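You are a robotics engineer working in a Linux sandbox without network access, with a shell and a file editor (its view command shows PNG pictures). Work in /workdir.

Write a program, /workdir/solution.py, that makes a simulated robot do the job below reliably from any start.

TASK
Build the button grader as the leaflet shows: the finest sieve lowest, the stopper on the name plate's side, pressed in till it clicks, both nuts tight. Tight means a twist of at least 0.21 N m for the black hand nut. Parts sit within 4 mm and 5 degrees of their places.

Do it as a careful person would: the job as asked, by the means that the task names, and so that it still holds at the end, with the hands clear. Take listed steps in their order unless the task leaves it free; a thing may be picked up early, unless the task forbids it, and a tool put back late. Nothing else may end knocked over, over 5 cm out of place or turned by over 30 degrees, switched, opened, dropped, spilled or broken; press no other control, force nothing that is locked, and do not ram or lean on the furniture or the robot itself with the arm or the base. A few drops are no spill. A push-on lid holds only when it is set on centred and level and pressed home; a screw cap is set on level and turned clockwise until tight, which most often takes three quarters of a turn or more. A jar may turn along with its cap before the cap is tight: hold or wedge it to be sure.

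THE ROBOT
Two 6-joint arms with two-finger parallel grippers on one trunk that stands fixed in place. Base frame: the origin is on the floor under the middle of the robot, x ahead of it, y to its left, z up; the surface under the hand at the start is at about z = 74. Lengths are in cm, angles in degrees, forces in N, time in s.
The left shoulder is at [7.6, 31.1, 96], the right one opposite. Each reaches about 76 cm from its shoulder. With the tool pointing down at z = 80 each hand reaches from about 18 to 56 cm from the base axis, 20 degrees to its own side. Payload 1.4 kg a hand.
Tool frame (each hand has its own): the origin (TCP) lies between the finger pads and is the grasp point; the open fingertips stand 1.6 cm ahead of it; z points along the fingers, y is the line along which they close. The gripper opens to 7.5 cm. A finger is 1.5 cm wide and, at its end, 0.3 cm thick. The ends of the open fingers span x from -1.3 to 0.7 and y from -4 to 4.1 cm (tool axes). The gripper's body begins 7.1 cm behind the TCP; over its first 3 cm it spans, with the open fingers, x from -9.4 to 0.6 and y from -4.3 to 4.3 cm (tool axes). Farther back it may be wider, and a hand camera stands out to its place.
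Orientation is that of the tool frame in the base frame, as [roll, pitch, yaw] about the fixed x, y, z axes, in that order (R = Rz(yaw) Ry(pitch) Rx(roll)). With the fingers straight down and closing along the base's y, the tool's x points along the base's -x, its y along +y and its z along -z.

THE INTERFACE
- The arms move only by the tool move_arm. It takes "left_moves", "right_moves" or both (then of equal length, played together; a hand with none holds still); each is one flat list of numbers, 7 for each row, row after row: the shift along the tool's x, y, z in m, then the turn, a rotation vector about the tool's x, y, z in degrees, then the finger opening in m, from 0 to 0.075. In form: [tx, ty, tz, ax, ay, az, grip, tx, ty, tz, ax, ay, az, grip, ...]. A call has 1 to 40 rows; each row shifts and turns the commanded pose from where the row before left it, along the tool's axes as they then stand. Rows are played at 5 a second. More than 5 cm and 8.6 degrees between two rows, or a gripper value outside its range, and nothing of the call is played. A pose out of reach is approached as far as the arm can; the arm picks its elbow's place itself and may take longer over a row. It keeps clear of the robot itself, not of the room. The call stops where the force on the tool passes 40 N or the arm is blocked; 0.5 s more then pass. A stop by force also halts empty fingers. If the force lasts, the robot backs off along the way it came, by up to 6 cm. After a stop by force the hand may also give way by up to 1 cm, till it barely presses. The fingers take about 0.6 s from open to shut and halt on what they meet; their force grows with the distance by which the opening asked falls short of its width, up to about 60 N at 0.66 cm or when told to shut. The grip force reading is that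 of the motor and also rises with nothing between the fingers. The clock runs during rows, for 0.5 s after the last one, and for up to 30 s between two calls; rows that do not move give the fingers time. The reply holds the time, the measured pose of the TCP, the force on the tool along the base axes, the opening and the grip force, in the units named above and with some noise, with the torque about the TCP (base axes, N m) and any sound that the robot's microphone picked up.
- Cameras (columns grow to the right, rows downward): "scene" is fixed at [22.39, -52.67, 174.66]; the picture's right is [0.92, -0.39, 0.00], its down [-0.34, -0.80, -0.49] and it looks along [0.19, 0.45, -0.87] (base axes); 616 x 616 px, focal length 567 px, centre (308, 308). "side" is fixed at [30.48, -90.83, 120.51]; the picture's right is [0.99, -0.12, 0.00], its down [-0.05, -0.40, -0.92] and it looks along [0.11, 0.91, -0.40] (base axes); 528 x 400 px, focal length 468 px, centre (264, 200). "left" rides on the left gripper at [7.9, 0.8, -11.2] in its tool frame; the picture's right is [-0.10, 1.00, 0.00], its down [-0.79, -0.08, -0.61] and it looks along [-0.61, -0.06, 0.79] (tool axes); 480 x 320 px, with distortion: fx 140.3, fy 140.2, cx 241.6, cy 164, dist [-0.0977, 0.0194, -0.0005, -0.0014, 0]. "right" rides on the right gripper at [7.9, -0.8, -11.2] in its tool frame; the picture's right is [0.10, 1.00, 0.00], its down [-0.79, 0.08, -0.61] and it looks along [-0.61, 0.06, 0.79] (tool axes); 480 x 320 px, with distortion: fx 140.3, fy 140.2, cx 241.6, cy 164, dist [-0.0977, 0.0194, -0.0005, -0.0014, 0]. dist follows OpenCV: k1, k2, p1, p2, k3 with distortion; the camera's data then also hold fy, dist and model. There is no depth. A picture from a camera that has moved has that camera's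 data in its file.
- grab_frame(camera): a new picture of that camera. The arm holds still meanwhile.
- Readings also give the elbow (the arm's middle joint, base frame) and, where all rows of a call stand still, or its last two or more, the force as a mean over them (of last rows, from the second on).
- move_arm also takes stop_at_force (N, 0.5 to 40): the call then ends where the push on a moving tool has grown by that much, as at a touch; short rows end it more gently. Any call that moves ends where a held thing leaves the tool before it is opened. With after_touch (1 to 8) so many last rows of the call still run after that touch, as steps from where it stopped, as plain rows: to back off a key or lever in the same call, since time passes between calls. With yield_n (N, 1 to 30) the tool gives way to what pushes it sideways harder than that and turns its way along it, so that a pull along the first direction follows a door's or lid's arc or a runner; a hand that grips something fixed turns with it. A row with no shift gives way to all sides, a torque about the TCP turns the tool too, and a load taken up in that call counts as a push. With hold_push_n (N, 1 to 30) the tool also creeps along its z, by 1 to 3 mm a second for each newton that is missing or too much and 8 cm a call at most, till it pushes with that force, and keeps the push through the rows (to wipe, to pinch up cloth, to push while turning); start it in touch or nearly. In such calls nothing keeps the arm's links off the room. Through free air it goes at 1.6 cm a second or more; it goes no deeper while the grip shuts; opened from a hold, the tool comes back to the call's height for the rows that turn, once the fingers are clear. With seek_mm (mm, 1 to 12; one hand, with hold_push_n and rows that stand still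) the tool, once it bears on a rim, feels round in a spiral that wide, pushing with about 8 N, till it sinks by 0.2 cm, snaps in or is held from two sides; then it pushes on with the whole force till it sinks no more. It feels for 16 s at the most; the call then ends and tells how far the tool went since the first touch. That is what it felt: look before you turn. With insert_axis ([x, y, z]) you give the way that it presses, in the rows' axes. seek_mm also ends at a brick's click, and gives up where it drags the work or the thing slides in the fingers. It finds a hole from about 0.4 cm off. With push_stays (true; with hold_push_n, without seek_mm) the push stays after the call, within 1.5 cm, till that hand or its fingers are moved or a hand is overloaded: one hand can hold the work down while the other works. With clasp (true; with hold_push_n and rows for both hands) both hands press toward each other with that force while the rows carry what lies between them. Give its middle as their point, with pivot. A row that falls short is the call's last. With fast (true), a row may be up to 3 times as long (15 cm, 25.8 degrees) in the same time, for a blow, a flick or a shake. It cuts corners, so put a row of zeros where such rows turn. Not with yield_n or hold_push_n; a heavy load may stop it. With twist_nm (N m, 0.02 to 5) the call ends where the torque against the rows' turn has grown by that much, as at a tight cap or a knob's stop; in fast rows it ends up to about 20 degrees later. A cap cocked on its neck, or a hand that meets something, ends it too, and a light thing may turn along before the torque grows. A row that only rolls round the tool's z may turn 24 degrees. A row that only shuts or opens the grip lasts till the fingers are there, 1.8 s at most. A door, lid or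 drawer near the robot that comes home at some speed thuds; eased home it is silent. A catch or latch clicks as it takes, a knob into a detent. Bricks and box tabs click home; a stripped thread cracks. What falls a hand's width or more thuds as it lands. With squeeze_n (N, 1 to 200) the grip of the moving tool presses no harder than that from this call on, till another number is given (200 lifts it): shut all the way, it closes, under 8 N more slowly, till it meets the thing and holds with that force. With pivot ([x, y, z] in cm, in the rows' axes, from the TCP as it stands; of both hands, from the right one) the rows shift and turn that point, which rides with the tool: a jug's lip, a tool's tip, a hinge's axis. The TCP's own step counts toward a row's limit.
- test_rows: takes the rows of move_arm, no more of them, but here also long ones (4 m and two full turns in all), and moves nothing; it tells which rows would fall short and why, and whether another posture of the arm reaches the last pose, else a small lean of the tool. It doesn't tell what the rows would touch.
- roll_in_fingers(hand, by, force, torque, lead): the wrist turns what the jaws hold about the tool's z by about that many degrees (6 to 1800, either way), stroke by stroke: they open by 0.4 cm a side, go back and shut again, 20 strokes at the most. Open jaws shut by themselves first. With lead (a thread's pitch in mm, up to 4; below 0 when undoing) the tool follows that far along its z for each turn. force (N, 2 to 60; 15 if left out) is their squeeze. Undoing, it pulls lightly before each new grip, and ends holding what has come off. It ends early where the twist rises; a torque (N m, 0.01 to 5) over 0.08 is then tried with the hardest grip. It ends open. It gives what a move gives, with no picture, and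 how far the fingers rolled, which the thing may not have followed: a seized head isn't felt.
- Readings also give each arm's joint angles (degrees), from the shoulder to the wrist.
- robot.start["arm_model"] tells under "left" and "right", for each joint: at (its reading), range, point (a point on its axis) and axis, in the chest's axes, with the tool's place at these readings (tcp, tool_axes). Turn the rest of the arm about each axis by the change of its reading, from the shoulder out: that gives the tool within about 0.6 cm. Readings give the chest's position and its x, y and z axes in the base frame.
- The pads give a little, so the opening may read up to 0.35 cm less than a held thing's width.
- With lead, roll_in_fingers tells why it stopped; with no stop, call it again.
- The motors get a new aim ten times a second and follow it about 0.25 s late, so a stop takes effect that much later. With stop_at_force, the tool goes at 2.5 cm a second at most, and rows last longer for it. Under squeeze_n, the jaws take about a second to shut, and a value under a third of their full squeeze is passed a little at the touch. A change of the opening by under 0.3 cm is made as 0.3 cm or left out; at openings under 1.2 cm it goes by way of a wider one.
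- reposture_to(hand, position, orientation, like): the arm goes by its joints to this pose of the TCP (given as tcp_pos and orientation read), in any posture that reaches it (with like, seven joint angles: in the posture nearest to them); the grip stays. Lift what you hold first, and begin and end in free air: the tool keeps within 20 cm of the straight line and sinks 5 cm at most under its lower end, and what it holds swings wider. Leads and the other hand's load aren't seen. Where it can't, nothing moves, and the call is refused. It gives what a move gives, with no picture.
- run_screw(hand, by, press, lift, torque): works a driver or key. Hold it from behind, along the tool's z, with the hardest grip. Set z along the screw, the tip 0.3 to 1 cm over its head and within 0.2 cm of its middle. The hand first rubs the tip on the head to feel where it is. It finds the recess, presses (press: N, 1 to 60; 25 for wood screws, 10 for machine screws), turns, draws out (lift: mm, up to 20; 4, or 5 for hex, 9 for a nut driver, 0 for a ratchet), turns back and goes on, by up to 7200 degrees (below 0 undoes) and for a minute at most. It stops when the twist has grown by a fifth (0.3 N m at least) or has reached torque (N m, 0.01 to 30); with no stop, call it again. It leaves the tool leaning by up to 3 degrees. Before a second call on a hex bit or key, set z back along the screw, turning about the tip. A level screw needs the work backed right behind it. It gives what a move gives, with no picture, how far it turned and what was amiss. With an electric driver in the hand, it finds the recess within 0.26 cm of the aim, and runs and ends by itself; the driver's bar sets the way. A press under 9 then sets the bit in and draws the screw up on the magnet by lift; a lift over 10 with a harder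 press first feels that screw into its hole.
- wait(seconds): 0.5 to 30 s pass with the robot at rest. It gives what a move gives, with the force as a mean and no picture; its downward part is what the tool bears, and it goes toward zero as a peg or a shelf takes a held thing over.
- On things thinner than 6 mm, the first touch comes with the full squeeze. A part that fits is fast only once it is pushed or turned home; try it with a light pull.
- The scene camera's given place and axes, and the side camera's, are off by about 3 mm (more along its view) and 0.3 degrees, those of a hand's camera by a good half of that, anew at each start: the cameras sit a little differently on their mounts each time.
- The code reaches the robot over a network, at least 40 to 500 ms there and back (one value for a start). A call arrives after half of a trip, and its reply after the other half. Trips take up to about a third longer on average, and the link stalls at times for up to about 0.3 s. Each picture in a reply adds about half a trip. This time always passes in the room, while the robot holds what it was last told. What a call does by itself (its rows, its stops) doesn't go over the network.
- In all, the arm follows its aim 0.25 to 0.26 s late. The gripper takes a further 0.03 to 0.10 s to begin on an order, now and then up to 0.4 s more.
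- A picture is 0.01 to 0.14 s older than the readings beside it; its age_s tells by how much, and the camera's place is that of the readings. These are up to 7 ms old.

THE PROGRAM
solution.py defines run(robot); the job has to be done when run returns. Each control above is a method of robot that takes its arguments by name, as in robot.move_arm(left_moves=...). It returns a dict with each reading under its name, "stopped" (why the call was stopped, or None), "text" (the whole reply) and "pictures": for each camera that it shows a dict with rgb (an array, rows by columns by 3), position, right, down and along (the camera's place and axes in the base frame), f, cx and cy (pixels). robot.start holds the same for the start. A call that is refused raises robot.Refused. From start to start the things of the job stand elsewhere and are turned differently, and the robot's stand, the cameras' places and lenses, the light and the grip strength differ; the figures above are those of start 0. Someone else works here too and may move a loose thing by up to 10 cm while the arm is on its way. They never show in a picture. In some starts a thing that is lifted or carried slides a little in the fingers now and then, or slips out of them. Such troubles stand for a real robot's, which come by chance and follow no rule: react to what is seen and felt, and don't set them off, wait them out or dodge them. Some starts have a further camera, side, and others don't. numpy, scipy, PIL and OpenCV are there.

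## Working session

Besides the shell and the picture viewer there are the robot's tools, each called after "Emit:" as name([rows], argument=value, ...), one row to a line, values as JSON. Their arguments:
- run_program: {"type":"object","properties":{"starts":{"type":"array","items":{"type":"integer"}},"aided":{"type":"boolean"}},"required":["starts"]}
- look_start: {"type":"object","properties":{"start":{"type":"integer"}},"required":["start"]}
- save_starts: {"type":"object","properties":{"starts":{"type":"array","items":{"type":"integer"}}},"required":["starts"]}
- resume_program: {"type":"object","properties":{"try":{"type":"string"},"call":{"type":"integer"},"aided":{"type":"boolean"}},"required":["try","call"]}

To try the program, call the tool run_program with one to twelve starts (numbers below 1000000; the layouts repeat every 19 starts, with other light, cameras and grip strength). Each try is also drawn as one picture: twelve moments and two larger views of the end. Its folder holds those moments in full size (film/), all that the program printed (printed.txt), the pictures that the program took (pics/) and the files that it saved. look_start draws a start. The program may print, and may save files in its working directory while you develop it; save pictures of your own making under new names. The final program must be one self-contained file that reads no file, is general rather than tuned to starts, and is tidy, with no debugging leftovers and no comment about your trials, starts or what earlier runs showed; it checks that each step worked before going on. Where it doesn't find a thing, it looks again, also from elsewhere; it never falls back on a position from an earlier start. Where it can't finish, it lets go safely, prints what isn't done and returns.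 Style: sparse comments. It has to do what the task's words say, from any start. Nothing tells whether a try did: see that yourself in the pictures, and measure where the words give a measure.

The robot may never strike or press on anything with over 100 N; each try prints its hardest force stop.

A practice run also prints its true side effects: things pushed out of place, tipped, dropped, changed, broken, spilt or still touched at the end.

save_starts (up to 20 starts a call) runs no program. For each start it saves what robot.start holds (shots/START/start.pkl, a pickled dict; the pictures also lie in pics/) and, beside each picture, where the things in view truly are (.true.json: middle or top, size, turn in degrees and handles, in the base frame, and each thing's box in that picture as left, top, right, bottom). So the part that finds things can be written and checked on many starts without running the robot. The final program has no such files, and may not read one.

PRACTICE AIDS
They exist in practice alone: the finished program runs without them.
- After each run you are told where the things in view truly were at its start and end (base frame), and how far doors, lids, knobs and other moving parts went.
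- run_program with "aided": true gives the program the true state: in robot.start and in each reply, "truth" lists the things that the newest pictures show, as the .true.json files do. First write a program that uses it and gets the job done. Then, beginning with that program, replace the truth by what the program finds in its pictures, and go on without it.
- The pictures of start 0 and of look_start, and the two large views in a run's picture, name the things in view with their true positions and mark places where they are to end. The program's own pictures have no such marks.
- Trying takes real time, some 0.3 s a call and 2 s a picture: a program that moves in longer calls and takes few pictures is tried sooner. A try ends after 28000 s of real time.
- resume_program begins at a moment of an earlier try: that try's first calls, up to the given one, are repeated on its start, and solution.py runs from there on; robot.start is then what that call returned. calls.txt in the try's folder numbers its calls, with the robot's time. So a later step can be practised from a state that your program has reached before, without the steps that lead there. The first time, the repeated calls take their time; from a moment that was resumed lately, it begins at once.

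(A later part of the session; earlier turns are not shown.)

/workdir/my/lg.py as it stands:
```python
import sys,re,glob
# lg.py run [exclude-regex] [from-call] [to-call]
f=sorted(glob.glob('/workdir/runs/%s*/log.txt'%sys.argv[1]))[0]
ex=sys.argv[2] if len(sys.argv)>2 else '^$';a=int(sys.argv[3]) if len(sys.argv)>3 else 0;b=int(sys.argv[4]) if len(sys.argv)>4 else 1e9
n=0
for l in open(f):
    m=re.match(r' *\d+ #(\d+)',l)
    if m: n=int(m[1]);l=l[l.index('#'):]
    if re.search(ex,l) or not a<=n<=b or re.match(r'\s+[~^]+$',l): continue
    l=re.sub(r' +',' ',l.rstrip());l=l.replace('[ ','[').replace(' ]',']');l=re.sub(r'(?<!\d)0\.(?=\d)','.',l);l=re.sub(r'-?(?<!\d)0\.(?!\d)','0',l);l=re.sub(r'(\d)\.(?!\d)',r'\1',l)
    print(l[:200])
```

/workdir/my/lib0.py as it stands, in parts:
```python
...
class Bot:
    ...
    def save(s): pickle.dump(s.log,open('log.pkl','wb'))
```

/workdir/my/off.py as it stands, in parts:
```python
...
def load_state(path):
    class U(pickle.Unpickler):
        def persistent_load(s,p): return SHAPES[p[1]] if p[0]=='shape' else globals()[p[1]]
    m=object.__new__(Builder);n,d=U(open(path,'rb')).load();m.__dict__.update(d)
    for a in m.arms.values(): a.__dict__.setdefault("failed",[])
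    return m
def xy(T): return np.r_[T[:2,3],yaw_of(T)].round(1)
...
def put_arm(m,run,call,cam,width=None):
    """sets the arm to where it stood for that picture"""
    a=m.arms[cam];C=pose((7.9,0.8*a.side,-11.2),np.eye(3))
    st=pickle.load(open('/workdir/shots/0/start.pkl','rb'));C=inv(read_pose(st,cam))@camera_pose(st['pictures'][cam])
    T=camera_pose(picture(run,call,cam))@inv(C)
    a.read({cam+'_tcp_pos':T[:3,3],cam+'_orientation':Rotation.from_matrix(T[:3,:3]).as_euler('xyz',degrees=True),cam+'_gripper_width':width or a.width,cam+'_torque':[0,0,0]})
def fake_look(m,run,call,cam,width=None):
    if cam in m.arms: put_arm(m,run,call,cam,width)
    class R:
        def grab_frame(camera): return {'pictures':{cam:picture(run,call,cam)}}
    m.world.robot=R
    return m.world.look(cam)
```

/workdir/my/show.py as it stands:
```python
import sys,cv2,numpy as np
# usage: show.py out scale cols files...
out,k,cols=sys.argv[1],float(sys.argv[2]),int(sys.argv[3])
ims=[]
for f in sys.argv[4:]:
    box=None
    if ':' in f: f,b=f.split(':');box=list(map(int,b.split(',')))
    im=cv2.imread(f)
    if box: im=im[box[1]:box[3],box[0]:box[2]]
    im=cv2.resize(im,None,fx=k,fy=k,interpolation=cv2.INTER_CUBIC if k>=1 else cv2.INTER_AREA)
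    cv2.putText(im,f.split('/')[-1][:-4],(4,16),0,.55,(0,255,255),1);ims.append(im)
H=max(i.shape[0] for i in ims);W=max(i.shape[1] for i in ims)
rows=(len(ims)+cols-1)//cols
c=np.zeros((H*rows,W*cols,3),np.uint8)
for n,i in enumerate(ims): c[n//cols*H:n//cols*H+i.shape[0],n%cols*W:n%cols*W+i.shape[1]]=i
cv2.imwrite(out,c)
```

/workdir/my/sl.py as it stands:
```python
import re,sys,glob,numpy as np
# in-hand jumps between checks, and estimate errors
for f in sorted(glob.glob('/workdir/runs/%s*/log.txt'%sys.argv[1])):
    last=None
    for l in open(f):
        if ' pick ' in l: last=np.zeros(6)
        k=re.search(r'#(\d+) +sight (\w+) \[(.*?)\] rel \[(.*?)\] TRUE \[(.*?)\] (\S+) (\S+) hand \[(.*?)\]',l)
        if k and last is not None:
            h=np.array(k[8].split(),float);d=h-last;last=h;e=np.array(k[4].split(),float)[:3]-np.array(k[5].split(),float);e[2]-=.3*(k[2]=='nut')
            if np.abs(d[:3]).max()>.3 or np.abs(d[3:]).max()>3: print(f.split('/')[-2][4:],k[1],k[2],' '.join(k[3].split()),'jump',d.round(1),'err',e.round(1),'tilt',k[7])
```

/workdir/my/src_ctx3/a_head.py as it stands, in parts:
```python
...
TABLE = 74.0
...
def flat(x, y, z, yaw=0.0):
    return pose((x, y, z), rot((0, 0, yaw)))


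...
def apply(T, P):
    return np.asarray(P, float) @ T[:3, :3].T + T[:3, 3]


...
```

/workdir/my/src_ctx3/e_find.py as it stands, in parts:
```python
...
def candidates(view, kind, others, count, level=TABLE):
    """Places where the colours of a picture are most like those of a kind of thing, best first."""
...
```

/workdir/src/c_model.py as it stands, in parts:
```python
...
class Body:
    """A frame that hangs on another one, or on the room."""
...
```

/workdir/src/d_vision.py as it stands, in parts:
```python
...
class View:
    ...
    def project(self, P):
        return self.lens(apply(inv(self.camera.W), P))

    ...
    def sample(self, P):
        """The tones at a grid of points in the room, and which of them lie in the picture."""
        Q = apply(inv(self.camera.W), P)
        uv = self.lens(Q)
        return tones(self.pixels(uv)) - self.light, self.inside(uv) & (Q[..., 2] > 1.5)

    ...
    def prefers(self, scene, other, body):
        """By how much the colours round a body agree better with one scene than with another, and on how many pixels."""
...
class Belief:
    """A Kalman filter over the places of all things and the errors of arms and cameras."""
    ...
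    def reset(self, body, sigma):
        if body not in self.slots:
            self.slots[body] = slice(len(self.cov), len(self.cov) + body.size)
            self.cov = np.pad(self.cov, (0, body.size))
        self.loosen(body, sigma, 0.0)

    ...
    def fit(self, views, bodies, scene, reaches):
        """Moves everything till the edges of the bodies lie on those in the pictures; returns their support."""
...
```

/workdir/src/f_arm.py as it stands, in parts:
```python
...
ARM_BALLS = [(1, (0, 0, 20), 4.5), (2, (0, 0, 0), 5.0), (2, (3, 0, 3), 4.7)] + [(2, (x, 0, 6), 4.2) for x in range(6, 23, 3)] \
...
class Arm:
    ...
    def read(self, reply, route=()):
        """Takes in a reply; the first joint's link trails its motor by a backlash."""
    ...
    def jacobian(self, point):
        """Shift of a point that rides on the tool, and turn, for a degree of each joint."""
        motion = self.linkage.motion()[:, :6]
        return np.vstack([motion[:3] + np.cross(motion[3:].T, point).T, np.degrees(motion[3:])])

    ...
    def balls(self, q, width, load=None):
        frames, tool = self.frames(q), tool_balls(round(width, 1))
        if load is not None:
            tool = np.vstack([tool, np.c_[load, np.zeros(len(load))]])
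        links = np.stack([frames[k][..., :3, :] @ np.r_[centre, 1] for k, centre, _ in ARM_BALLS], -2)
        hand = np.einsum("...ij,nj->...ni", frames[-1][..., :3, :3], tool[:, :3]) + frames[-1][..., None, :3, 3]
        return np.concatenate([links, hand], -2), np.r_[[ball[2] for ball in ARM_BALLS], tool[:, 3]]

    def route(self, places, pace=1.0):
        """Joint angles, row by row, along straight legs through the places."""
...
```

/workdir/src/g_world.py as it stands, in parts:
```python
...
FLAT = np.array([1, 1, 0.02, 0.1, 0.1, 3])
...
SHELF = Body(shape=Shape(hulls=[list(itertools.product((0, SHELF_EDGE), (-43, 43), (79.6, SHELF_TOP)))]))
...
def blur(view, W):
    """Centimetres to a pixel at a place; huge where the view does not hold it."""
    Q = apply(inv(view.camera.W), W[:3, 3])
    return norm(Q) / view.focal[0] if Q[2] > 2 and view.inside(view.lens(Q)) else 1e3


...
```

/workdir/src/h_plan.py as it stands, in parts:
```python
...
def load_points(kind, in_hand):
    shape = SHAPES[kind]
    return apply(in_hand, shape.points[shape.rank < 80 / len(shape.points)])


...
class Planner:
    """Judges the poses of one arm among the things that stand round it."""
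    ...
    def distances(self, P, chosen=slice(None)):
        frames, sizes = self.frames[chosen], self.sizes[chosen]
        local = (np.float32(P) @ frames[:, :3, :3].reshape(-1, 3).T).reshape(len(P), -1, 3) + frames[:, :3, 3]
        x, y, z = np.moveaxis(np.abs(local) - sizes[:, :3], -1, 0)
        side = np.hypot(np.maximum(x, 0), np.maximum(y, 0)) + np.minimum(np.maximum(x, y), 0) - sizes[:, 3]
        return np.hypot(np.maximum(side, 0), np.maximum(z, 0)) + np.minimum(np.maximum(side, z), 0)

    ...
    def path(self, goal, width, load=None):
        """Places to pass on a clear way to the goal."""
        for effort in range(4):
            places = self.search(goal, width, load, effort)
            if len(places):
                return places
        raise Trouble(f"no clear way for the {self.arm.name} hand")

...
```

View /workdir/runs/032_start15/film.png

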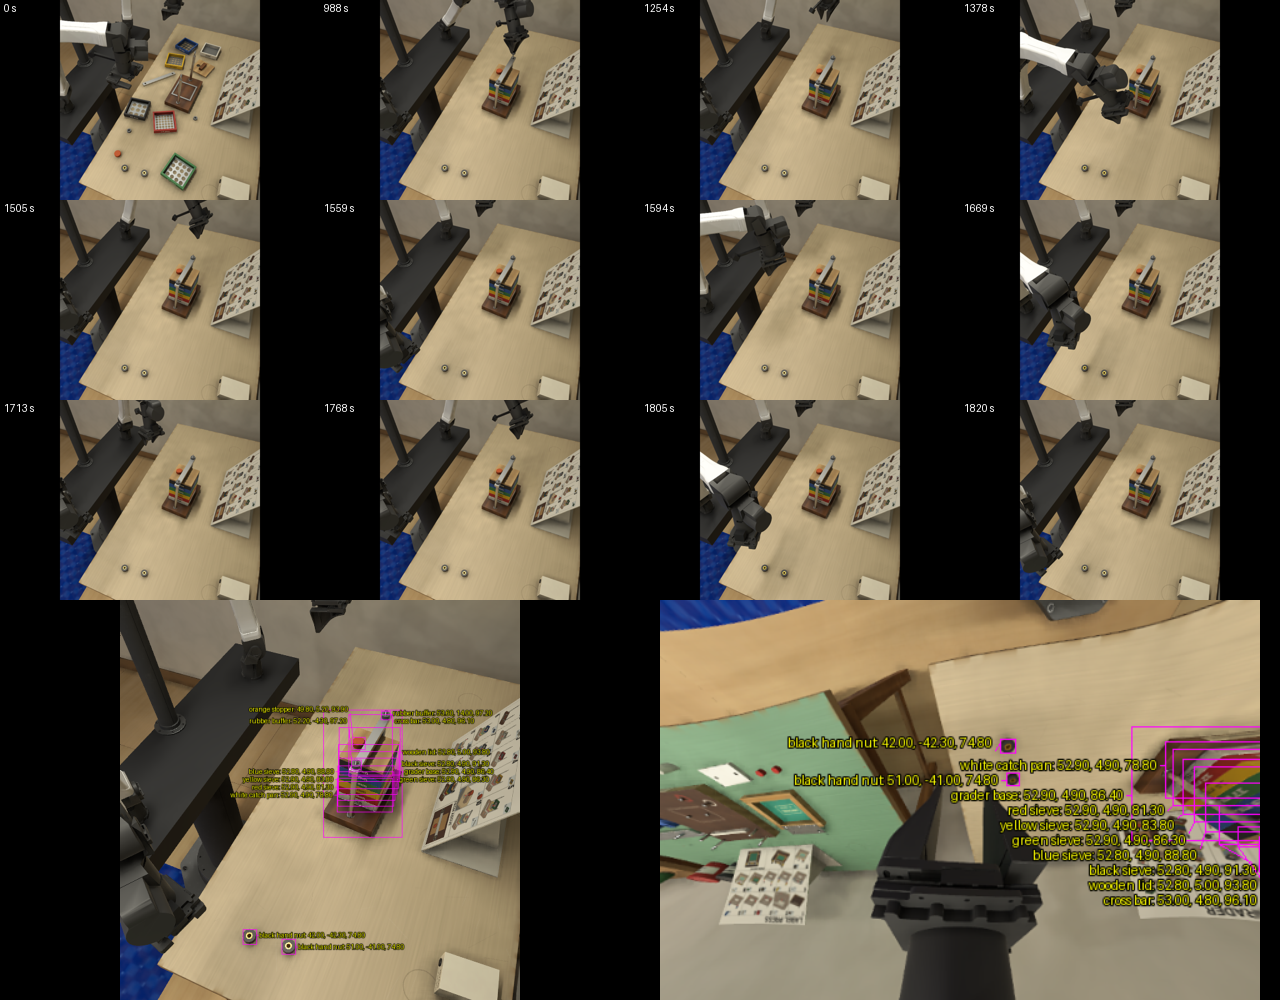

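```bash
cd /workdir && python3 my/lg.py 032_start7 'stack|STATE|TEXT' 496 504 | cut -c1-220; sed -n '497,504p' runs/032_start7/calls.txt | cut -c1-150; cat > my/y4.py <<'EOF'
exec(open('/workdir/my/off.py').read())
run='032_start15';m=load_state('runs/%s/step11.pkl'%run);w=m.world
calls=[int(l.split()[0]) for l in open('/workdir/runs/%s/calls.txt'%run) if 'grab_frame' in l]
files=sorted((f for f in glob.glob('/workdir/runs/%s/pics/*.png'%run) if '/000_' not in f),key=lambda f:int(f.split('/')[-1].split('_')[0]))
ims=[]
for c,f in list(zip(calls,files))[-14:]:
    cam=f.split('_')[-1][:-4]
    if cam=='left': continue
    v,_=fake_look(m,run,c,cam);v=v[0]
    for p in ((42,-42.3),(51,-41)):
        W=flat(*p,TABLE)
        if blur(v,W)>9: continue
        uv=v.project(W[:3,3]+(0,0,1));ims.append(cv2.resize(cv2.getRectSubPix(v.rgb,(30,30),tuple(map(float,uv))),None,fx=5,fy=5,interpolation=cv2.INTER_NEAREST))
        t=Body(W,kind='nut');own=Belief();own.reset(t,2*FLAT*(1,1,1,1,1,0));sc=w.standing+[SHELF]
        e=own.fit([v],[t],sc+[t],(10,6,4,2.5))[t];cc=v.prefers(sc+[t],sc,t)
        P=apply(t.W,np.array([[[1.1*np.cos(a),1.1*np.sin(a),1.6] for a in range(6)]]))
        print(c,cam,xy(t.W),'edges %.2f colour %.2f'%(e[1]/(e[0]+8)/.45,cc[0]/(cc[1]+10)/.2),v.sample(P)[0][0].mean(0),[(round(float(s),2),xy(W)[:2].tolist()) for s,W in candidates(v,'nut',w.standing,3)])
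Image.fromarray(np.uint8(np.hstack(ims[:9]).clip(0,255))).save('/tmp/a.png')
EOF
export OMP_NUM_THREADS=1 OPENBLAS_NUM_THREADS=1; time python3 my/y4.py
```

```text
#496 == buffer
#496 pick buffer [43.8 -45.4 0] right 6.8 40
#498 sight buffer [41 35] rel [53.83 -6.73 .11 0 .06 -89.85] TRUE [53.6 -6.8 -.01] -90.0 0
#501 reach 3 err [.1 .05 0] lead [-.11 -.08 -.47 .64 -.27 -.1] [.26 1.1 .39 .54 .34 .39]
#502 sight buffer [42 37] rel [53.81 -6.7 .11 0 .06 -89.84] TRUE [53.6 -6.8 -.01] -90.0 0
#503 STOPPED stopped in row 4 (right hand): the force on the tool passed its limit at 40 N (the readings are from after the stop); the commanded pose is now the measured one
#503 TROUBLE a move was stopped: stopped in row 4 (right hand): the force on the tool passed its limit at 40 N (the readings are from after the stop); the commanded pose is now the measured one
#503 recover
#504 == buffer
#504 pick buffer [50.7 -.8 -89.7] left 7.0 40
497 970.2 s move_arm
498 970.4 s grab_frame
499 972.1 s move_arm
500 973.1 s move_arm
501 974.2 s move_arm
502 974.4 s grab_frame
503 976.1 s move_arm
504 977.8 s move_arm
832 scene [ 41.9 -42.3   0. ] edges 1.67 colour -0.02 [-0.5  -0.09  0.31] [(0.28, [28.6, 32.2]), (0.27, [30.1, 29.2]), (0.26, [27.1, 35.2])]
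832 scene [ 50.9 -41.   -0. ] edges 1.61 colour 0.96 [-0.53 -0.08  0.3 ] [(0.28, [28.6, 32.2]), (0.27, [30.1, 29.2]), (0.26, [27.1, 35.2])]
836 scene [ 41.9 -42.3  -0. ] edges 1.62 colour -0.00 [-0.46 -0.08  0.3 ] [(0.19, [51.4, -41.3]), (0.17, [78.4, 74.2]), (0.16, [83.5, 74.2])]
836 scene [ 50.9 -40.9  -0. ] edges 1.43 colour 0.57 [-0.43 -0.08  0.29] [(0.19, [51.4, -41.3]), (0.17, [78.4, 74.2]), (0.16, [83.5, 74.2])]
840 scene [ 41.9 -42.3   0. ] edges 1.67 colour 0.01 [-0.53 -0.08  0.31] [(0.25, [46.6, -14.3]), (0.23, [51.1, -41.0]), (0.17, [62.8, 3.4])]
840 scene [ 50.9 -41.   -0. ] edges 1.62 colour 0.97 [-0.53 -0.08  0.31] [(0.25, [46.6, -14.3]), (0.23, [51.1, -41.0]), (0.17, [62.8, 3.4])]
844 scene [ 41.9 -42.3  -0. ] edges 1.64 colour -0.00 [-0.45 -0.08  0.31] [(0.19, [51.4, -41.3]), (0.16, [78.1, 74.2]), (0.16, [83.5, 74.2])]
844 scene [ 50.9 -41.   -0. ] edges 1.36 colour 0.54 [-0.42 -0.08  0.3 ] [(0.19, [51.4, -41.3]), (0.16, [78.1, 74.2]), (0.16, [83.5, 74.2])]
847 right [ 41.9 -42.1   0. ] edges 1.27 colour -0.22 [-0.85  0.01  0.03] [(0.24, [69.7, -54.8]), (0.22, [67.0, -54.8]), (0.21, [51.1, -41.0])]
847 right [ 50.8 -40.7   0. ] edges 1.28 colour 0.85 [-1.19  0.03 -0.02] [(0.24, [69.7, -54.8]), (0.22, [67.0, -54.8]), (0.21, [51.1, -41.0])]
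848 scene [ 41.9 -42.3   0. ] edges 1.68 colour 0.02 [-0.64 -0.09  0.31] [(0.25, [50.8, -41.0]), (0.16, [78.1, 74.2]), (0.15, [62.5, 3.7])]
848 scene [ 50.9 -40.9   0. ] edges 1.59 colour 1.21 [-0.61 -0.08  0.3 ] [(0.25, [50.8, -41.0]), (0.16, [78.1, 74.2]), (0.15, [62.5, 3.7])]
852 scene [ 41.9 -42.3  -0. ] edges 1.62 colour -0.04 [-0.47 -0.08  0.3 ] [(0.2, [51.4, -41.3]), (0.17, [78.1, 74.2]), (0.16, [83.5, 74.2])]
852 scene [ 50.9 -40.9  -0. ] edges 1.45 colour 0.61 [-0.44 -0.08  0.29] [(0.2, [51.4, -41.3]), (0.17, [78.1, 74.2]), (0.16, [83.5, 74.2])]
855 right [ 41.9 -42.2   0. ] edges 1.43 colour 0.10 [-1.25  0.05 -0.15] [(0.19, [50.2, -56.0]), (0.17, [61.9, -55.7]), (0.15, [49.9, -41.6])]
855 right [ 50.9 -40.9   0. ] edges 1.30 colour 0.68 [-1.32  0.12 -0.43] [(0.19, [50.2, -56.0]), (0.17, [61.9, -55.7]), (0.15, [49.9, -41.6])]
856 scene [ 41.9 -42.3  -0. ] edges 1.64 colour -0.01 [-0.51 -0.08  0.29] [(0.2, [51.4, -41.3]), (0.17, [78.1, 74.2]), (0.16, [83.5, 74.5])]
856 scene [ 50.9 -40.9  -0. ] edges 1.46 colour 0.61 [-0.44 -0.08  0.3 ] [(0.2, [51.4, -41.3]), (0.17, [78.1, 74.2]), (0.16, [83.5, 74.5])]
real	0m14.049s
user	0m12.178s
sys	0m1.915s
```

View /tmp/a.png

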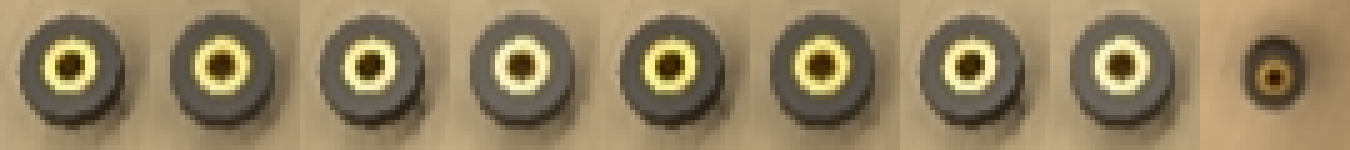

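```bash
cd /workdir && cat > my/y5.py <<'EOF'
exec(open('/workdir/my/off.py').read())
m=load_state('runs/032_start7/rec503.pkl');a=m.arms['right']
print(a.place,a.linkage.q,a.linkage.error)
for k in ('left_contact_force','right_contact_force','right_torque','right_tcp_pos','right_joint angles'): print(k,m.reply.get(k))
print(np.linalg.svd(a.jacobian(a.hand.W[:3,3]))[1])
print([(t.kind,t.W[:3,3]) for t in m.loose])
EOF
python3 my/y5.py; python3 my/show.py /tmp/a.png 0.6 2 runs/032_start7/o0498_right.jpg runs/032_start7/o0502_right.jpg runs/032_start7/o0495_left.jpg runs/032_start7/o0507_left.jpg
```

```text
[ 43.07 -45.24  75.72 -20.06  39.04   0.26] [-23.46  32.16 129.88 -18.5    3.4   -4.73] [ 0.21  0.43  0.14 -2.84 -1.52  2.1   0.    0.04  0.04  0.29  0.91  0.  ]
left_contact_force [-0.3, 0.0, 0.4]
right_contact_force [-2.3, 0.5, 0.3]
right_torque [-0.03, -0.06, 0.0]
right_tcp_pos [43.05, -45.26, 74.97]
right_joint angles [-23.3, 32.2, 0.0, 129.9, -18.5, 86.6, -4.7]
[2.08 1.55 1.03 0.37 0.34 0.26]
[('nut', array([ 57.76, -31.97,  73.99])), ('nut', array([33.75,  6.1 , 74.01])), ('buffer', array([ 43.8 , -45.51,  74.02])), ('buffer', array([50.66, -0.78, 97.36]))][ WARN:0@0.042] global loadsave.cpp:275 findDecoder imread_('runs/032_start7/o0495_left.jpg'): can't open/read file: check file path/integrity
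Traceback (most recent call last):
  File "/workdir/my/show.py", line 10, in <module>
    im=cv2.resize(im,None,fx=k,fy=k,interpolation=cv2.INTER_CUBIC if k>=1 else cv2.INTER_AREA)
cv2.error: OpenCV(4.12.0) /io/opencv/modules/imgproc/src/resize.cpp:4208: error: (-215:Assertion failed) !ssize.empty() in function 'resize'
```

View /tmp/a.png

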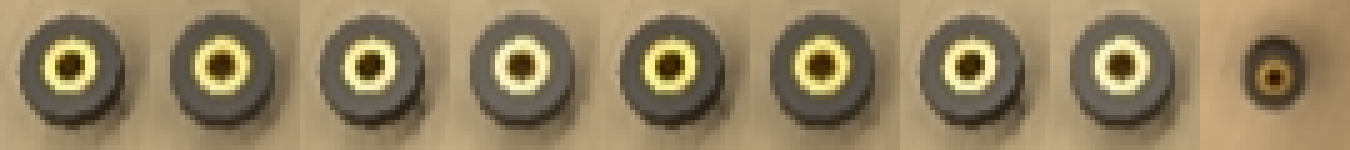

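```bash
cd /workdir && for k in 1 6 12 7; do n=$(grep -m1 "TROUBLE a move was stopped.*held thing" runs/032_start$k/log.txt | grep -o '#[0-9]*' | tr -d '#'); echo "== $k"; python3 my/lg.py 032_start$k 'stack|STATE|TEXT|reach|pull|STOPPED|width|detour' $((n-3)) $((n+9)) | cut -c1-140; done; echo; for k in 3 9 5; do echo "== $k"; grep -n TROUBLE runs/032_start$k/log.txt | cut -c1-100; done; python3 my/sl.py 032 | head -30
```

```text
== 1
#274 sight lid [235 156] rel [-6.81 -35.34 -.2 .19 .17 -158.36] TRUE [-6.96 -35.41 -.15] -159.0 0
#276 sight lid [234 159] rel [-6.78 -35.39 3.69 .08 -.29 -158.46] TRUE [-6.96 -35.41 3.65] -159.0 0 hand [.01 .07 -.11 .41 .13 -.06]
#276 nest
#277 TROUBLE a move was stopped: stopped in row 27 (left hand): the held thing left the tool; the commanded pose is now the measured one
#277 recover
#279 == lid
#282 search ['lid']
#285 search []
#285 pick lid [51.9 33 -41.9] left 3.3 (25, 90)
== 6
#351 sight lid [186 123] rel [-23.01 -2.67 .08 -.26 -.06 54.97] TRUE [-22.96 -2.77 -.15] 55.0 0
#352 TROUBLE a move was stopped: stopped in row 6 (left hand): the held thing left the tool; the commanded pose is now the measured one
#352 recover
#354 == lid
#357 search []
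#357 pick lid [44.7 -6.9 -176.2] right .2 (10, 180, 0)
#360 sight lid [233 150] rel [-22.93 -2.42 .01 -.03 .15 144.67] TRUE [-22.91 -2.55 -.25] 55.0 0
== 12
#320 sight lid [174 121] rel [-44.6 9.63 .04 -.2 .04 21.79] TRUE [-44.34 10.19 -.15] 21.0 0
#321 TROUBLE a move was stopped: stopped in row 6 (left hand): the held thing left the tool; the commanded pose is now the measured one
#321 recover
#323 == lid
#326 search []
#326 pick lid [56.9 27.8 -77.9] left 5.4 (35, 0, -1.5)
#328 sight lid [227 169] rel [-44.91 9.63 .02 -.14 .15 21.76] TRUE [-44.7 9.93 -.25] 21.0 0
#330 sight lid [212 160] rel [-44.91 9.62 .03 -.14 .16 21.82] TRUE [-44.7 9.93 -.25] 21.0 0
== 7
#105 sight yellow [329 311] rel [-21.03 -12.61 -.05 -.06 -.14 96.93] TRUE [-20.99 -12.48 0] 7.0 0
#107 sight yellow [329 312] rel [-21.06 -12.45 3.89 .31 -.45 96.94] TRUE [-21 -12.38 3.9] 7.0 0 hand [-.06 .1 0 .02 .54 0]
#107 nest
#108 TROUBLE a move was stopped: stopped in row 13 (left hand): the held thing left the tool; the commanded pose is now the measured one
#108 recover
#110 == yellow
#113 search ['yellow']
#116 search []
#116 pick yellow [43.4 25 57.8] left 2.1 (20, -1, 0)

== 3
408:1692 #600 TROUBLE the nut would not go in
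== 9
319:1465 #519 TROUBLE an arm touched something
378:1654 #619 TROUBLE the buffer would not go in
== 5
388:1456 #469 TROUBLE the base is not where it was
559:2036 #727 TROUBLE the buffer is not where it was
start1 188 black 480. 352. jump [ 0.2 -0.1 -0.9 -0.8 -0.3  0.6] err [ 0.1 -0.1  0.1] tilt 1
start1 299 lid 371. 282. jump [ 0.  -0.1 -0.5 -0.5 -0.3  0.1] err [ 0.  -0.1  0.2] tilt 1
start12 135 green 469. 387. jump [ 0.  -0.  -0.5 -0.5  0.3 -0. ] err [-0.   0.   0.1] tilt 0
start12 398 lid 205. 127. jump [-0.  -0.1 -0.4 -1.3  2.1  0.5] err [0.2 0.1 0.4] tilt 0
start5 145 buffer 29. 19. jump [-0.4 -0.1  0.2 -0.2  0.2  0.1] err [0. 0. 0.] tilt 1
start5 197 white 414. 351. jump [ 0.   0.  -0.3 -0.   0.1  0.1] err [0.  0.  0.1] tilt 1
start6 290 black 254. 191. jump [ 0.2 -0.4  0.3 -4.3  2.3  3.7] err [-0.1 -0.5 -0.1] tilt 7
start7 42 white 238. 139. jump [-0.   0.2 -0.3 -0.5 -0.2 -1.1] err [-0.1  0.2  0.1] tilt 1
start7 170 green 397. 322. jump [ 0.2 -0.  -0.4 -0.2 -4.3  0.3] err [-0.   0.1  0. ] tilt 4
start8 260 stopper 33. 26. jump [-0.  -0.1  0.2 -3.2 -0.2  0.2] err [0. 0. 0.] tilt 0
start9 169 blue 543. 421. jump [-0.1 -0.  -0.3 -0.6  0.4 -0.2] err [-0. -0.  0.] tilt 1
start9 517 buffer 22. 19. jump [-0.1 -0.1  0.4 -0.   0.4 -0.4] err [-0.2 -0.   0. ] tilt 1
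```

```bash
cd /workdir && for f in runs/03[02]_start*/log.txt; do echo -n "$(basename $(dirname $f)): "; grep -E "pick lid|TROUBLE.*held thing|nested" $f | awk '/pick lid/{p=1} p' | sed -E 's/.*#([0-9]+) pick lid .*\] (left|right) [0-9.]+ (.*)/\1\3/; s/.*#([0-9]+) TROUBLE.*row ([0-9]+).*/DROP\1r\2/; s/.*nested/N/' | tr '\n' ' '; echo; done; python3 my/lg.py 032_start12 'stack|STATE|TEXT|pull|STOPPED|detour' 312 384 | sed 's/ lead .*//' | cut -c1-150 | grep -v reach | head -40
```

```text
030_start0: 279(20, 90) N 
030_start1: 263(10, 90) N 
030_start10: 362(35, 0, 1.5) N 
030_start11: 342(25, 90) N 
030_start12: 220(20, 90) N 
030_start2: 238(5, 180, 1.5) N 
030_start3: 231(20, 90) N 
030_start4: 432(40, 90) N 
030_start5: 
030_start6: 
030_start8: 219(15, 90) N 
030_start9: 260(15, 90) N 
032_start1: 246(10, 0, 0) 265(25, 90) DROP277r27 285(25, 90) N 
032_start12: 312(35, 0, -1.5) DROP321r6 326(35, 0, -1.5) N 384(20, 180, 0) N 
032_start13: 456(20, 90) N 
032_start14: 354(25, 0, 0) N 
032_start15: 299(30, 90) N 
032_start2: 249(5, 180, 0) N 
032_start3: 253(20, 90) N 
032_start5: 89(25, 90) N N N N N N 593(25, 90) N 
032_start6: 316(40, 180, -1.5) 343(45, -90) DROP352r6 357(10, 180, 0) 376(20, 0, 0) 397(20, 0, 0) 415(45, -90) N 
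032_start7: 340(20, 90) N 
032_start8: 222(20, 90) N 
032_start9: 313(20, 90) N 
#312 sight base [515 395] rel [39.8 -14.7 -99.8] [43.7 -8.2 -107]
#312 pick lid [56.9 27.5 -78.4] left 5.9 (35, 0, -1.5)
#314 sight lid [227 170] rel [-44.71 9.6 .01 -.21 .07 21.72] TRUE [-44.34 10.19 -.25] 21.0 0
#316 sight lid [210 158] rel [-44.7 9.62 .02 -.21 .07 21.72] TRUE [-44.34 10.19 -.25] 21.0 0
#319 width 2.15
#320 sight lid [174 121] rel [-44.6 9.63 .04 -.2 .04 21.79] TRUE [-44.34 10.19 -.15] 21.0 0
#321 TROUBLE a move was stopped: stopped in row 6 (left hand): the held thing left the tool; the commanded pose is now the measured one
#321 recover
#323 == lid
#326 search []
#326 pick lid [56.9 27.8 -77.9] left 5.4 (35, 0, -1.5)
#328 sight lid [227 169] rel [-44.91 9.63 .02 -.14 .15 21.76] TRUE [-44.7 9.93 -.25] 21.0 0
#330 sight lid [212 160] rel [-44.91 9.62 .03 -.14 .16 21.82] TRUE [-44.7 9.93 -.25] 21.0 0
#334 width 2.15
#335 sight lid [172 120] rel [-44.87 9.66 .04 -.14 .12 21.87] TRUE [-44.72 10.03 -.15] 21.0 0
#337 sight lid [172 120] rel [-44.82 9.75 3.95 -.6 .06 21.74] TRUE [-44.72 10.03 3.55] 21.0 1 hand [.12 -.01 -.07 -.12 -.12 -.08]
#337 nest
#341 sight lid [226 104] rel [-.49 .07 20.14 -.12 -.68 -.22] TRUE [-.61 0 19.95] .0 0 hand [.14 -.01 -.05 -.19 -.39 -.27]
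#345 sight lid [240 126] rel [-.73 .25 19.67 2.57 2.41 .09] TRUE [-.72 .09 19.35] .0 4 hand [.17 -.01 -.01 -.26 -1.02 -.29]
#351 sight lid [239 124] rel [-.78 .3 19.67 2.47 2.48 -.15] TRUE [-.84 .17 19.35] .0 5 hand [.19 -.01 0 -.32 -1.33 -.34]
#358 sight lid [245 126] rel [-.67 .42 20.03 3.02 1.84 -.06] TRUE [-.75 .29 19.75] .0 5 hand [.2 -.01 .02 -.32 -1.51 -.32]
#362 sight lid [219 128] rel [-.14 .02 18.43 .02 -.23 .02] TRUE [-.3 -.05 18.15] .0 1 hand [.17 -.02 -.03 -.44 -.88 -.32]
#367 sight lid [218 129] rel [-.15 -.05 18.5 -.01 -.17 -.12] TRUE [-.28 -.15 18.25] .0 1 hand [.18 -.02 -.03 -.44 -1.04 -.44]
#372 sight lid [220 133] rel [-.17 .06 18.58 .31 .18 -.14] TRUE [-.3 -.05 18.35] .0 1 hand [.2 -.02 -.02 -.45 -1.16 -.47]
#379 sight lid [226 135] rel [-.04 .24 18.89 .27 -.21 .13] TRUE [-.13 .18 18.65] .0 1 hand [.16 -.02 -.04 -.46 -.81 -.41]
#379 nested
#379 let_go
#383 sight lid [210 95] rel [-.07 .05 18.54 -.03 -1.54 .86] TRUE [-.18 -.13 18.05] .0 0
#383 TROUBLE the lid does not sit in its place
#383 recover
#384 == lid
#384 pick lid [39.8 -14.7 -98.5] right 1.1 (20, 180, 0)
```

```bash
cd /workdir && python3 my/lg.py 032_start3 'stack|STATE|TEXT|pull|STOPPED|detour|reach|wiggle' 538 640 | sed 's/ lead .*//; s/sight nut//' | cut -c1-140 | awk 'NR<12 || NR%3==0' | head -32; python3 my/lg.py 032_start9 'stack|STATE|pull|STOPPED|detour|reach|wiggle' 508 640 | sed 's/ lead .*//; s/sight buffer//' | cut -c1-200 | awk 'NR<12 || NR%3==0' | head -34
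```

```text
#538  [53 40] rel [38.24 2.73 4.24 .08 .22 -105.39] TRUE [38.25 3.16 3.69] -22.0 1 hand [.08 -.01 -.08 -.16 -.43 -.09]
#538 enter
#542  [59 49] rel [-9.21 -.39 25.72 -.4 -.48 -.25] TRUE [-9.23 -.33 25.29] 83.0 1 hand [.04 0 -.1 -.34 -.91 -.09]
#545  [53 42] rel [-9.19 .01 25.3 -.59 -.29 -.27] TRUE [-9.3 .08 24.79] 83.0 1 hand [.07 -.01 -.1 -.32 -1 -.09]
#547  [53 41] rel [-9.19 -.02 24.77 -1.65 -.16 -.52] TRUE [-9.3 .08 24.29] 83.0 2 hand [.1 -.03 -.09 -.37 -1.12 -.08]
#549  [53 42] rel [-9.1 -.12 24.55 .14 -.41 .03] TRUE [-9.26 -.02 24.09] 83.0 0 hand [.14 -.06 -.07 -.49 -1.54 -.08]
#554  [53 41] rel [-9.13 -.03 25.42 -.39 -.37 -.41] TRUE [-9.3 .08 24.99] 82.0 0 hand [.17 -.08 -.07 -.52 -1.74 -.08]
#557  [52 41] rel [-9.17 -.04 25.3 -.13 -.4 .62] TRUE [-9.39 .03 24.79] 83.0 1 hand [.2 -.1 -.05 -.54 -1.86 -.08]
#559  [53 43] rel [-9.13 -.05 24.86 -1.19 -.31 .52] TRUE [-9.3 .08 24.39] 83.0 1 hand [.23 -.12 -.04 -.54 -1.91 -.08]
#561  [53 42] rel [-8.97 -.17 24.58 .43 -.95 .29] TRUE [-9.26 -.02 24.09] 82.0 0 hand [.27 -.15 -.03 -.75 -2.25 -.08]
#568  [53 40] rel [-9.03 .04 25.29 .43 -.86 .54] TRUE [-9.35 .17 24.79] 82.0 1 hand [.3 -.17 -.03 -.8 -2.34 -.08]
#570  [53 42] rel [-9.16 .19 24.99 .12 -.41 .82] TRUE [-9.43 .35 24.49] 82.0 1 hand [.32 -.18 -.02 -.83 -2.4 -.08]
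#581  [53 41] rel [-9.32 -.06 25.02 -1.25 .7 .37] TRUE [-9.66 .13 24.49] 82.0 2 hand [.38 -.22 0 -.9 -2.56 -.08]
#588  [53 39] rel [-9.35 .14 25.01 -.24 .05 .66] TRUE [-9.79 .4 24.49] 82.0 2 hand [.42 -.24 .01 -.94 -2.64 -.08]
#597  [54 44] rel [-9.09 0 25.02 -.91 -.57 .55] TRUE [-9.52 .3 24.49] 82.0 1 hand [.45 -.26 .02 -.84 -2.56 -.08]
#600 recover
#607 let_go
#614 search ['nut']
#625 search ['nut']
#633  [62 52] rel [30.79 5.53 .04 .04 -.06 -95.39] TRUE [30.54 5.97 -.31] -46.0 0
#639  [54 43] rel [30.73 5.56 .04 .02 -.08 -95.39] TRUE [30.67 5.92 -.31] -47.0 0
#508  [29 25] rel [1.81 -9.68 .03 -.04 .03 11] TRUE [1.89 -9.66 -.01] 123.0 0
#511  [32 25] rel [1.78 -9.68 .04 -.04 .03 11] TRUE [1.89 -9.66 -.01] 123.0 0
#514 width 2.02
#515  [22 14] rel [1.84 -9.65 .04 -.04 .03 10.99] TRUE [1.98 -9.63 -.01] 123.0 0
#517  [22 19] rel [1.2 -11.71 3.74 .39 .1 10.88] TRUE [1.38 -11.68 3.7] 123.0 1 hand [-.12 -.07 .39 -.02 .39 -.38]
#517 set_down [31.8 -16.9 101.7]
#519 TEXT the right forearm leant on something, up to 14 N
#519 TROUBLE an arm touched something
#519 recover
#520 set_down [26.5 -29.7 126.4]
#523  [22 19] rel [37.17 -2.7 3.28 0 .24 -122.89] TRUE [37.1 -3.1 3.09] -12.0 0 hand [-.14 -.06 .42 -.04 .38 -.38]
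#526 let_go
#533 search []
#539  [42 32] rel [37.25 -2.72 .03 -.03 -.06 -109.02] TRUE [37.06 -3 -.01] -12.0 0
#545  [28 14] rel [37.14 -2.52 3.59 -1.2 -.03 -109.11] TRUE [36.97 -3.04 3.5] -12.0 1 hand [.01 -.08 .04 -.53 -.86 -.28]
#555  [28 20] rel [-9.24 -.01 25.34 -2.12 -.53 -.11] TRUE [-8.89 .17 25.29] 97.0 2 hand [-.03 -.08 .02 -1.26 -1.6 -.27]
#563  [28 19] rel [-9.31 .23 24.79 .77 .05 .21] TRUE [-8.83 .3 24.79] 98.0 3 hand [-.08 -.06 0 -1.83 -1.99 -.28]
#575  [28 20] rel [-9.29 0 24.73 -.37 -.5 2.5] TRUE [-8.86 .07 24.79] 100.0 3 hand [-.12 -.04 -.02 -2.08 -2.18 -.28]
#587  [28 21] rel [-9.1 .15 25.34 .14 .06 -.5] TRUE [-8.58 .18 25.4] 97.0 3 hand [-.17 -.01 -.03 -2.09 -1.91 -.28]
#597  [28 21] rel [-9.35 -.17 25.3 -.63 .62 .54] TRUE [-8.76 -.21 25.4] 98.0 3 hand [-.22 .02 -.04 -2.12 -1.84 -.29]
#604  [28 20] rel [-9.33 .05 25.13 -.25 .19 .07] TRUE [-8.73 .01 25.2] 98.0 3 hand [-.25 .04 -.06 -2.2 -1.71 -.3]
#611  [28 21] rel [-9.2 -.16 25.24 -.69 -.2 .53] TRUE [-8.57 -.14 25.29] 98.0 2 hand [-.28 .06 -.06 -2.27 -1.68 -.3]
#618  [28 20] rel [-9.19 .06 24.66 1.23 .49 .41] TRUE [-8.51 -.01 24.79] 98.0 4 hand [-.3 .08 -.06 -2.31 -1.63 -.31]
#620 set_down [26.5 -29.7 126.4]
#630  [42 32] rel [37.36 -2.6 .02 -.02 -.08 -122.65] TRUE [37.19 -3.06 -.01] -25.0 0
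#637 search []
```

```bash
cd /workdir && python3 my/lg.py 032_start9 'stack|STATE|STOPPED|reach|wiggle' 500 519 | cut -c1-160; cat > my/y5.py <<'EOF'
exec(open('/workdir/my/off.py').read())
run='032_start9';m=load_state('runs/%s/rec519.pkl'%run);a=m.arms['right']
print(a.place,a.linkage.q,xy(m.base.W),m.arms['left'].place);goal=a.place
put_arm(m,run,517,'right');print(a.place,a.linkage.q)
p=Planner(m.world,a);pl=p.path(goal,a.width,load_points('buffer',a.held.T));print(pl)
for q in a.route(pl,.7):
    c,r=a.balls(q,a.width);d=p.distances(c)-r[:,None];i,j=np.unravel_index(d[:len(ARM_BALLS)].argmin(),d[:len(ARM_BALLS)].shape)
    print(q.round(),'ball',i,c[i].round(),'block',j,round(float(d[i,j]),1),'all',d.min().round(1))
EOF
python3 my/y5.py | cut -c1-120 | awk 'NR<8 || NR%3==0'
```

```text
#500 sight buffer [30 19] rel [9.25 0 23.77 -2.36 -2.1 .91] TRUE [9.3 .04 23.69] 65.0 2 hand [-.02 .06 -.09 -.27 -1.34 .12]
#500 entered
#502 sight buffer [23 12] rel [9.19 -.03 22.85 .25 .65 -.01] TRUE [9.3 .04 22.79] 64.0 2 hand [-.02 .06 -.08 -.27 -1.34 .12]
#502 let_go
#506 sight buffer [67 36] rel [9.22 -.04 22.79 .29 .64 -.01] TRUE [9.21 0 22.69] 64.0 0
#506 == buffer
#506 detour buffer 18.7
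#506 pick buffer [32.7 5.9 0] right 14.0 -30
#508 sight buffer [29 25] rel [1.81 -9.68 .03 -.04 .03 11] TRUE [1.89 -9.66 -.01] 123.0 0
#511 sight buffer [32 25] rel [1.78 -9.68 .04 -.04 .03 11] TRUE [1.89 -9.66 -.01] 123.0 0
#514 width 2.02
#515 sight buffer [22 14] rel [1.84 -9.65 .04 -.04 .03 10.99] TRUE [1.98 -9.63 -.01] 123.0 0
#517 sight buffer [22 19] rel [1.2 -11.71 3.74 .39 .1 10.88] TRUE [1.38 -11.68 3.7] 123.0 1 hand [-.12 -.07 .39 -.02 .39 -.38]
#517 set_down [31.8 -16.9 101.7]
#519 TEXT the right forearm leant on something, up to 14 N
#519 TROUBLE an arm touched something
#519 recover
[ 32.04 -16.89  79.05 -17.54 -30.65   0.15] [14.48 50.85 89.9  67.02 15.08 27.93] [  42.4    4.1 -111. ] [23.95 41.91 99
[ 30.97   7.07  79.64 140.32 -30.61  -0.01] [ 71.36  62.06  61.89  67.06 -28.28 -66.55]
[[ 32.98 -12.13  84.72 124.36 -30.63   0.07]
 [ 16.43 -12.41  90.46  64.88 -30.63   0.07]
 [ 24.93 -19.72  90.12  28.85 -30.63   0.07]
 [ 32.04 -16.89  79.05 -17.54 -30.65   0.15]]
[ 71.  61.  64.  66. -28. -66.] ball 13 [22. 14. 92.] block 0 2.8 all 1.8
[ 70.  58.  68.  65. -28. -66.] ball 13 [22. 13. 92.] block 0 3.3 all 2.1
[ 67.  51.  80.  60. -28. -65.] ball 13 [23. 10. 93.] block 0 4.7 all 1.3
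[ 63.  42.  94.  56. -28. -65.] ball 13 [24.  5. 95.] block 0 6.7 all 2.4
[ 58.  35. 103.  54. -28. -66.] ball 12 [27.  3. 95.] block 14 4.1 all 3.6
[ 55.  31. 108.  53. -29. -67.] ball 12 [28.  1. 96.] block 14 3.2 all 3.2
[ 55.  31. 107.  54. -28. -64.] ball 12 [28.  1. 96.] block 14 3.4 all 3.4
[ 56.  31. 105.  59. -26. -57.] ball 12 [27.  2. 97.] block 14 4.1 all 4.1
[ 58.  32. 103.  67. -23. -46.] ball 12 [26.  2. 97.] block 14 5.2 all 4.3
[ 59.  32. 100.  74. -17. -32.] ball 0 [ 12. -19. 113.] block 2 6.4 all 3.8
[ 60.  30. 100.  79. -11. -20.] ball 0 [ 11. -19. 113.] block 2 6.4 all 2.6
[ 61.  28. 101.  81.  -6. -11.] ball 0 [ 11. -20. 114.] block 2 6.4 all 1.3
[ 61.  27. 102.  82.  -3.  -6.] ball 0 [ 11. -20. 114.] block 2 6.4 all 1.8
[ 60.  26. 103.  82.  -2.  -4.] ball 0 [ 11. -20. 114.] block 2 6.4 all 2.0
[ 55.  26. 103.  82.  -2.  -3.] ball 0 [ 12. -21. 114.] block 2 6.4 all 1.9
[ 45.  26. 103.  82.  -1.  -3.] ball 12 [ 31.  -5. 101.] block 20 3.0 all 3.0
[ 35.  28. 101.  82.  -1.  -1.] ball 12 [ 36. -10. 100.] block 20 1.4 all 1.4
[30. 29. 99. 83. -1. -1.] ball 12 [ 38. -12. 100.] block 16 2.8 all 2.8
[28. 31. 98. 82.  0.  1.] ball 12 [ 39. -13. 100.] block 16 3.0 all 3.0
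[26. 34. 97. 81.  2.  4.] ball 12 [ 40. -14.  98.] block 16 3.4 all 3.4
[22. 39. 94. 78.  6. 10.] ball 12 [ 43. -15.  96.] block 16 5.5 all 5.5
[18. 45. 92. 73. 10. 18.] ball 0 [ 21. -25. 110.] block 2 6.7 all 6.7
[16. 49. 90. 70. 13. 24.] ball 0 [ 22. -25. 109.] block 2 7.0 all 7.0
[15. 50. 90. 67. 15. 27.] ball 0 [ 22. -26. 109.] block 2 7.2 all 7.2
```

```bash
cd /workdir && python3 my/lg.py 032_start5 'stack|STATE|STOPPED|reach|wiggle|pulls|pulled False' 441 476 | cut -c1-160;  python3 my/lg.py 032_start5 'stack|STATE|STOPPED|reach|wiggle' 722 736 | cut -c1-160; python3 my/lg.py 032_start1 'STATE|STOPPED|reach|wiggle|pull' 296 350 | grep -E "stack|let_go|==|TEXT|nested" | cut -c1-200; python3 my/show.py /tmp/a.png 0.6 2 runs/032_start5/o0467_*.jpg runs/032_start5/o0469_*.jpg
```

```text
#441 sight black [530 429] rel [-.15 .07 15.79 -.11 -.14 .24] TRUE [-.1 -.01 15.8] 90.0 0
#441 == lid
#444 sight base [301 202] rel [53.2 7.9 -94.2] [53.4 9.1 -94]
#450 width 1.4
#467 sight base [737 506] rel [53.1 4.6 -95.8] [53.4 9.1 -94]
#467 pulled True wanted [53.08 3.81 -93.49] got [53.1 4.6 -95.8]
#469 sight base [296 45] rel [53.1 4.6 -95.8] [53.3 6 -95]
#469 TROUBLE the base is not where it was
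#469 recover
#470 == lid
#472 sight base [288 202] rel [53.2 4.7 -95.4] [53.3 6 -95]
#725 sight buffer [65 24] rel [9.25 .08 22.73 .33 .27 -.25] TRUE [9.27 .12 22.7] -2.0 0
#725 == buffer
#725 pick buffer [29.1 -24.4 0] right 3.2 30
#727 sight buffer [43 5] rel [22.77 -5.24 -.02 0 .07 17.02] TRUE [22.52 -3.89 -.01] 20.0 0
#727 TROUBLE the buffer is not where it was
#727 recover
#728 == buffer
#731 search []
#731 pick buffer [30.4 -24.3 0] right 3.2 30
#733 sight buffer [43 39] rel [22.44 -4.04 -.01 -.11 .04 -112.99] TRUE [22.52 -3.89 -.01] 20.0 0
#735 sight buffer [44 39] rel [22.47 -4.04 -.01 -.11 .05 -112.99] TRUE [22.52 -3.89 -.01] 20.0 0
#307 stack true [45.1 9.4 177] [-.1 .1] [-.1 .1] [-.1 0] [-.1 .1] [0 .1] [20.8 42.6] est [-.1 .1] [-.1 .1] [-.1 -.1] [-.1 0] [0 0] [.1 0]
#307 stack true [45.1 9.4 177] [-.1 .1] [-.1 .1] [-.1 0] [-.1 .1] [0 .1] [20.8 42.6] est [-.1 .1] [-.1 .1] [-.1 -.1] [-.1 0] [0 0] [.1 0]
#307 nested
#307 let_go
#311 == stopper
#350 TEXT heard: snap
```

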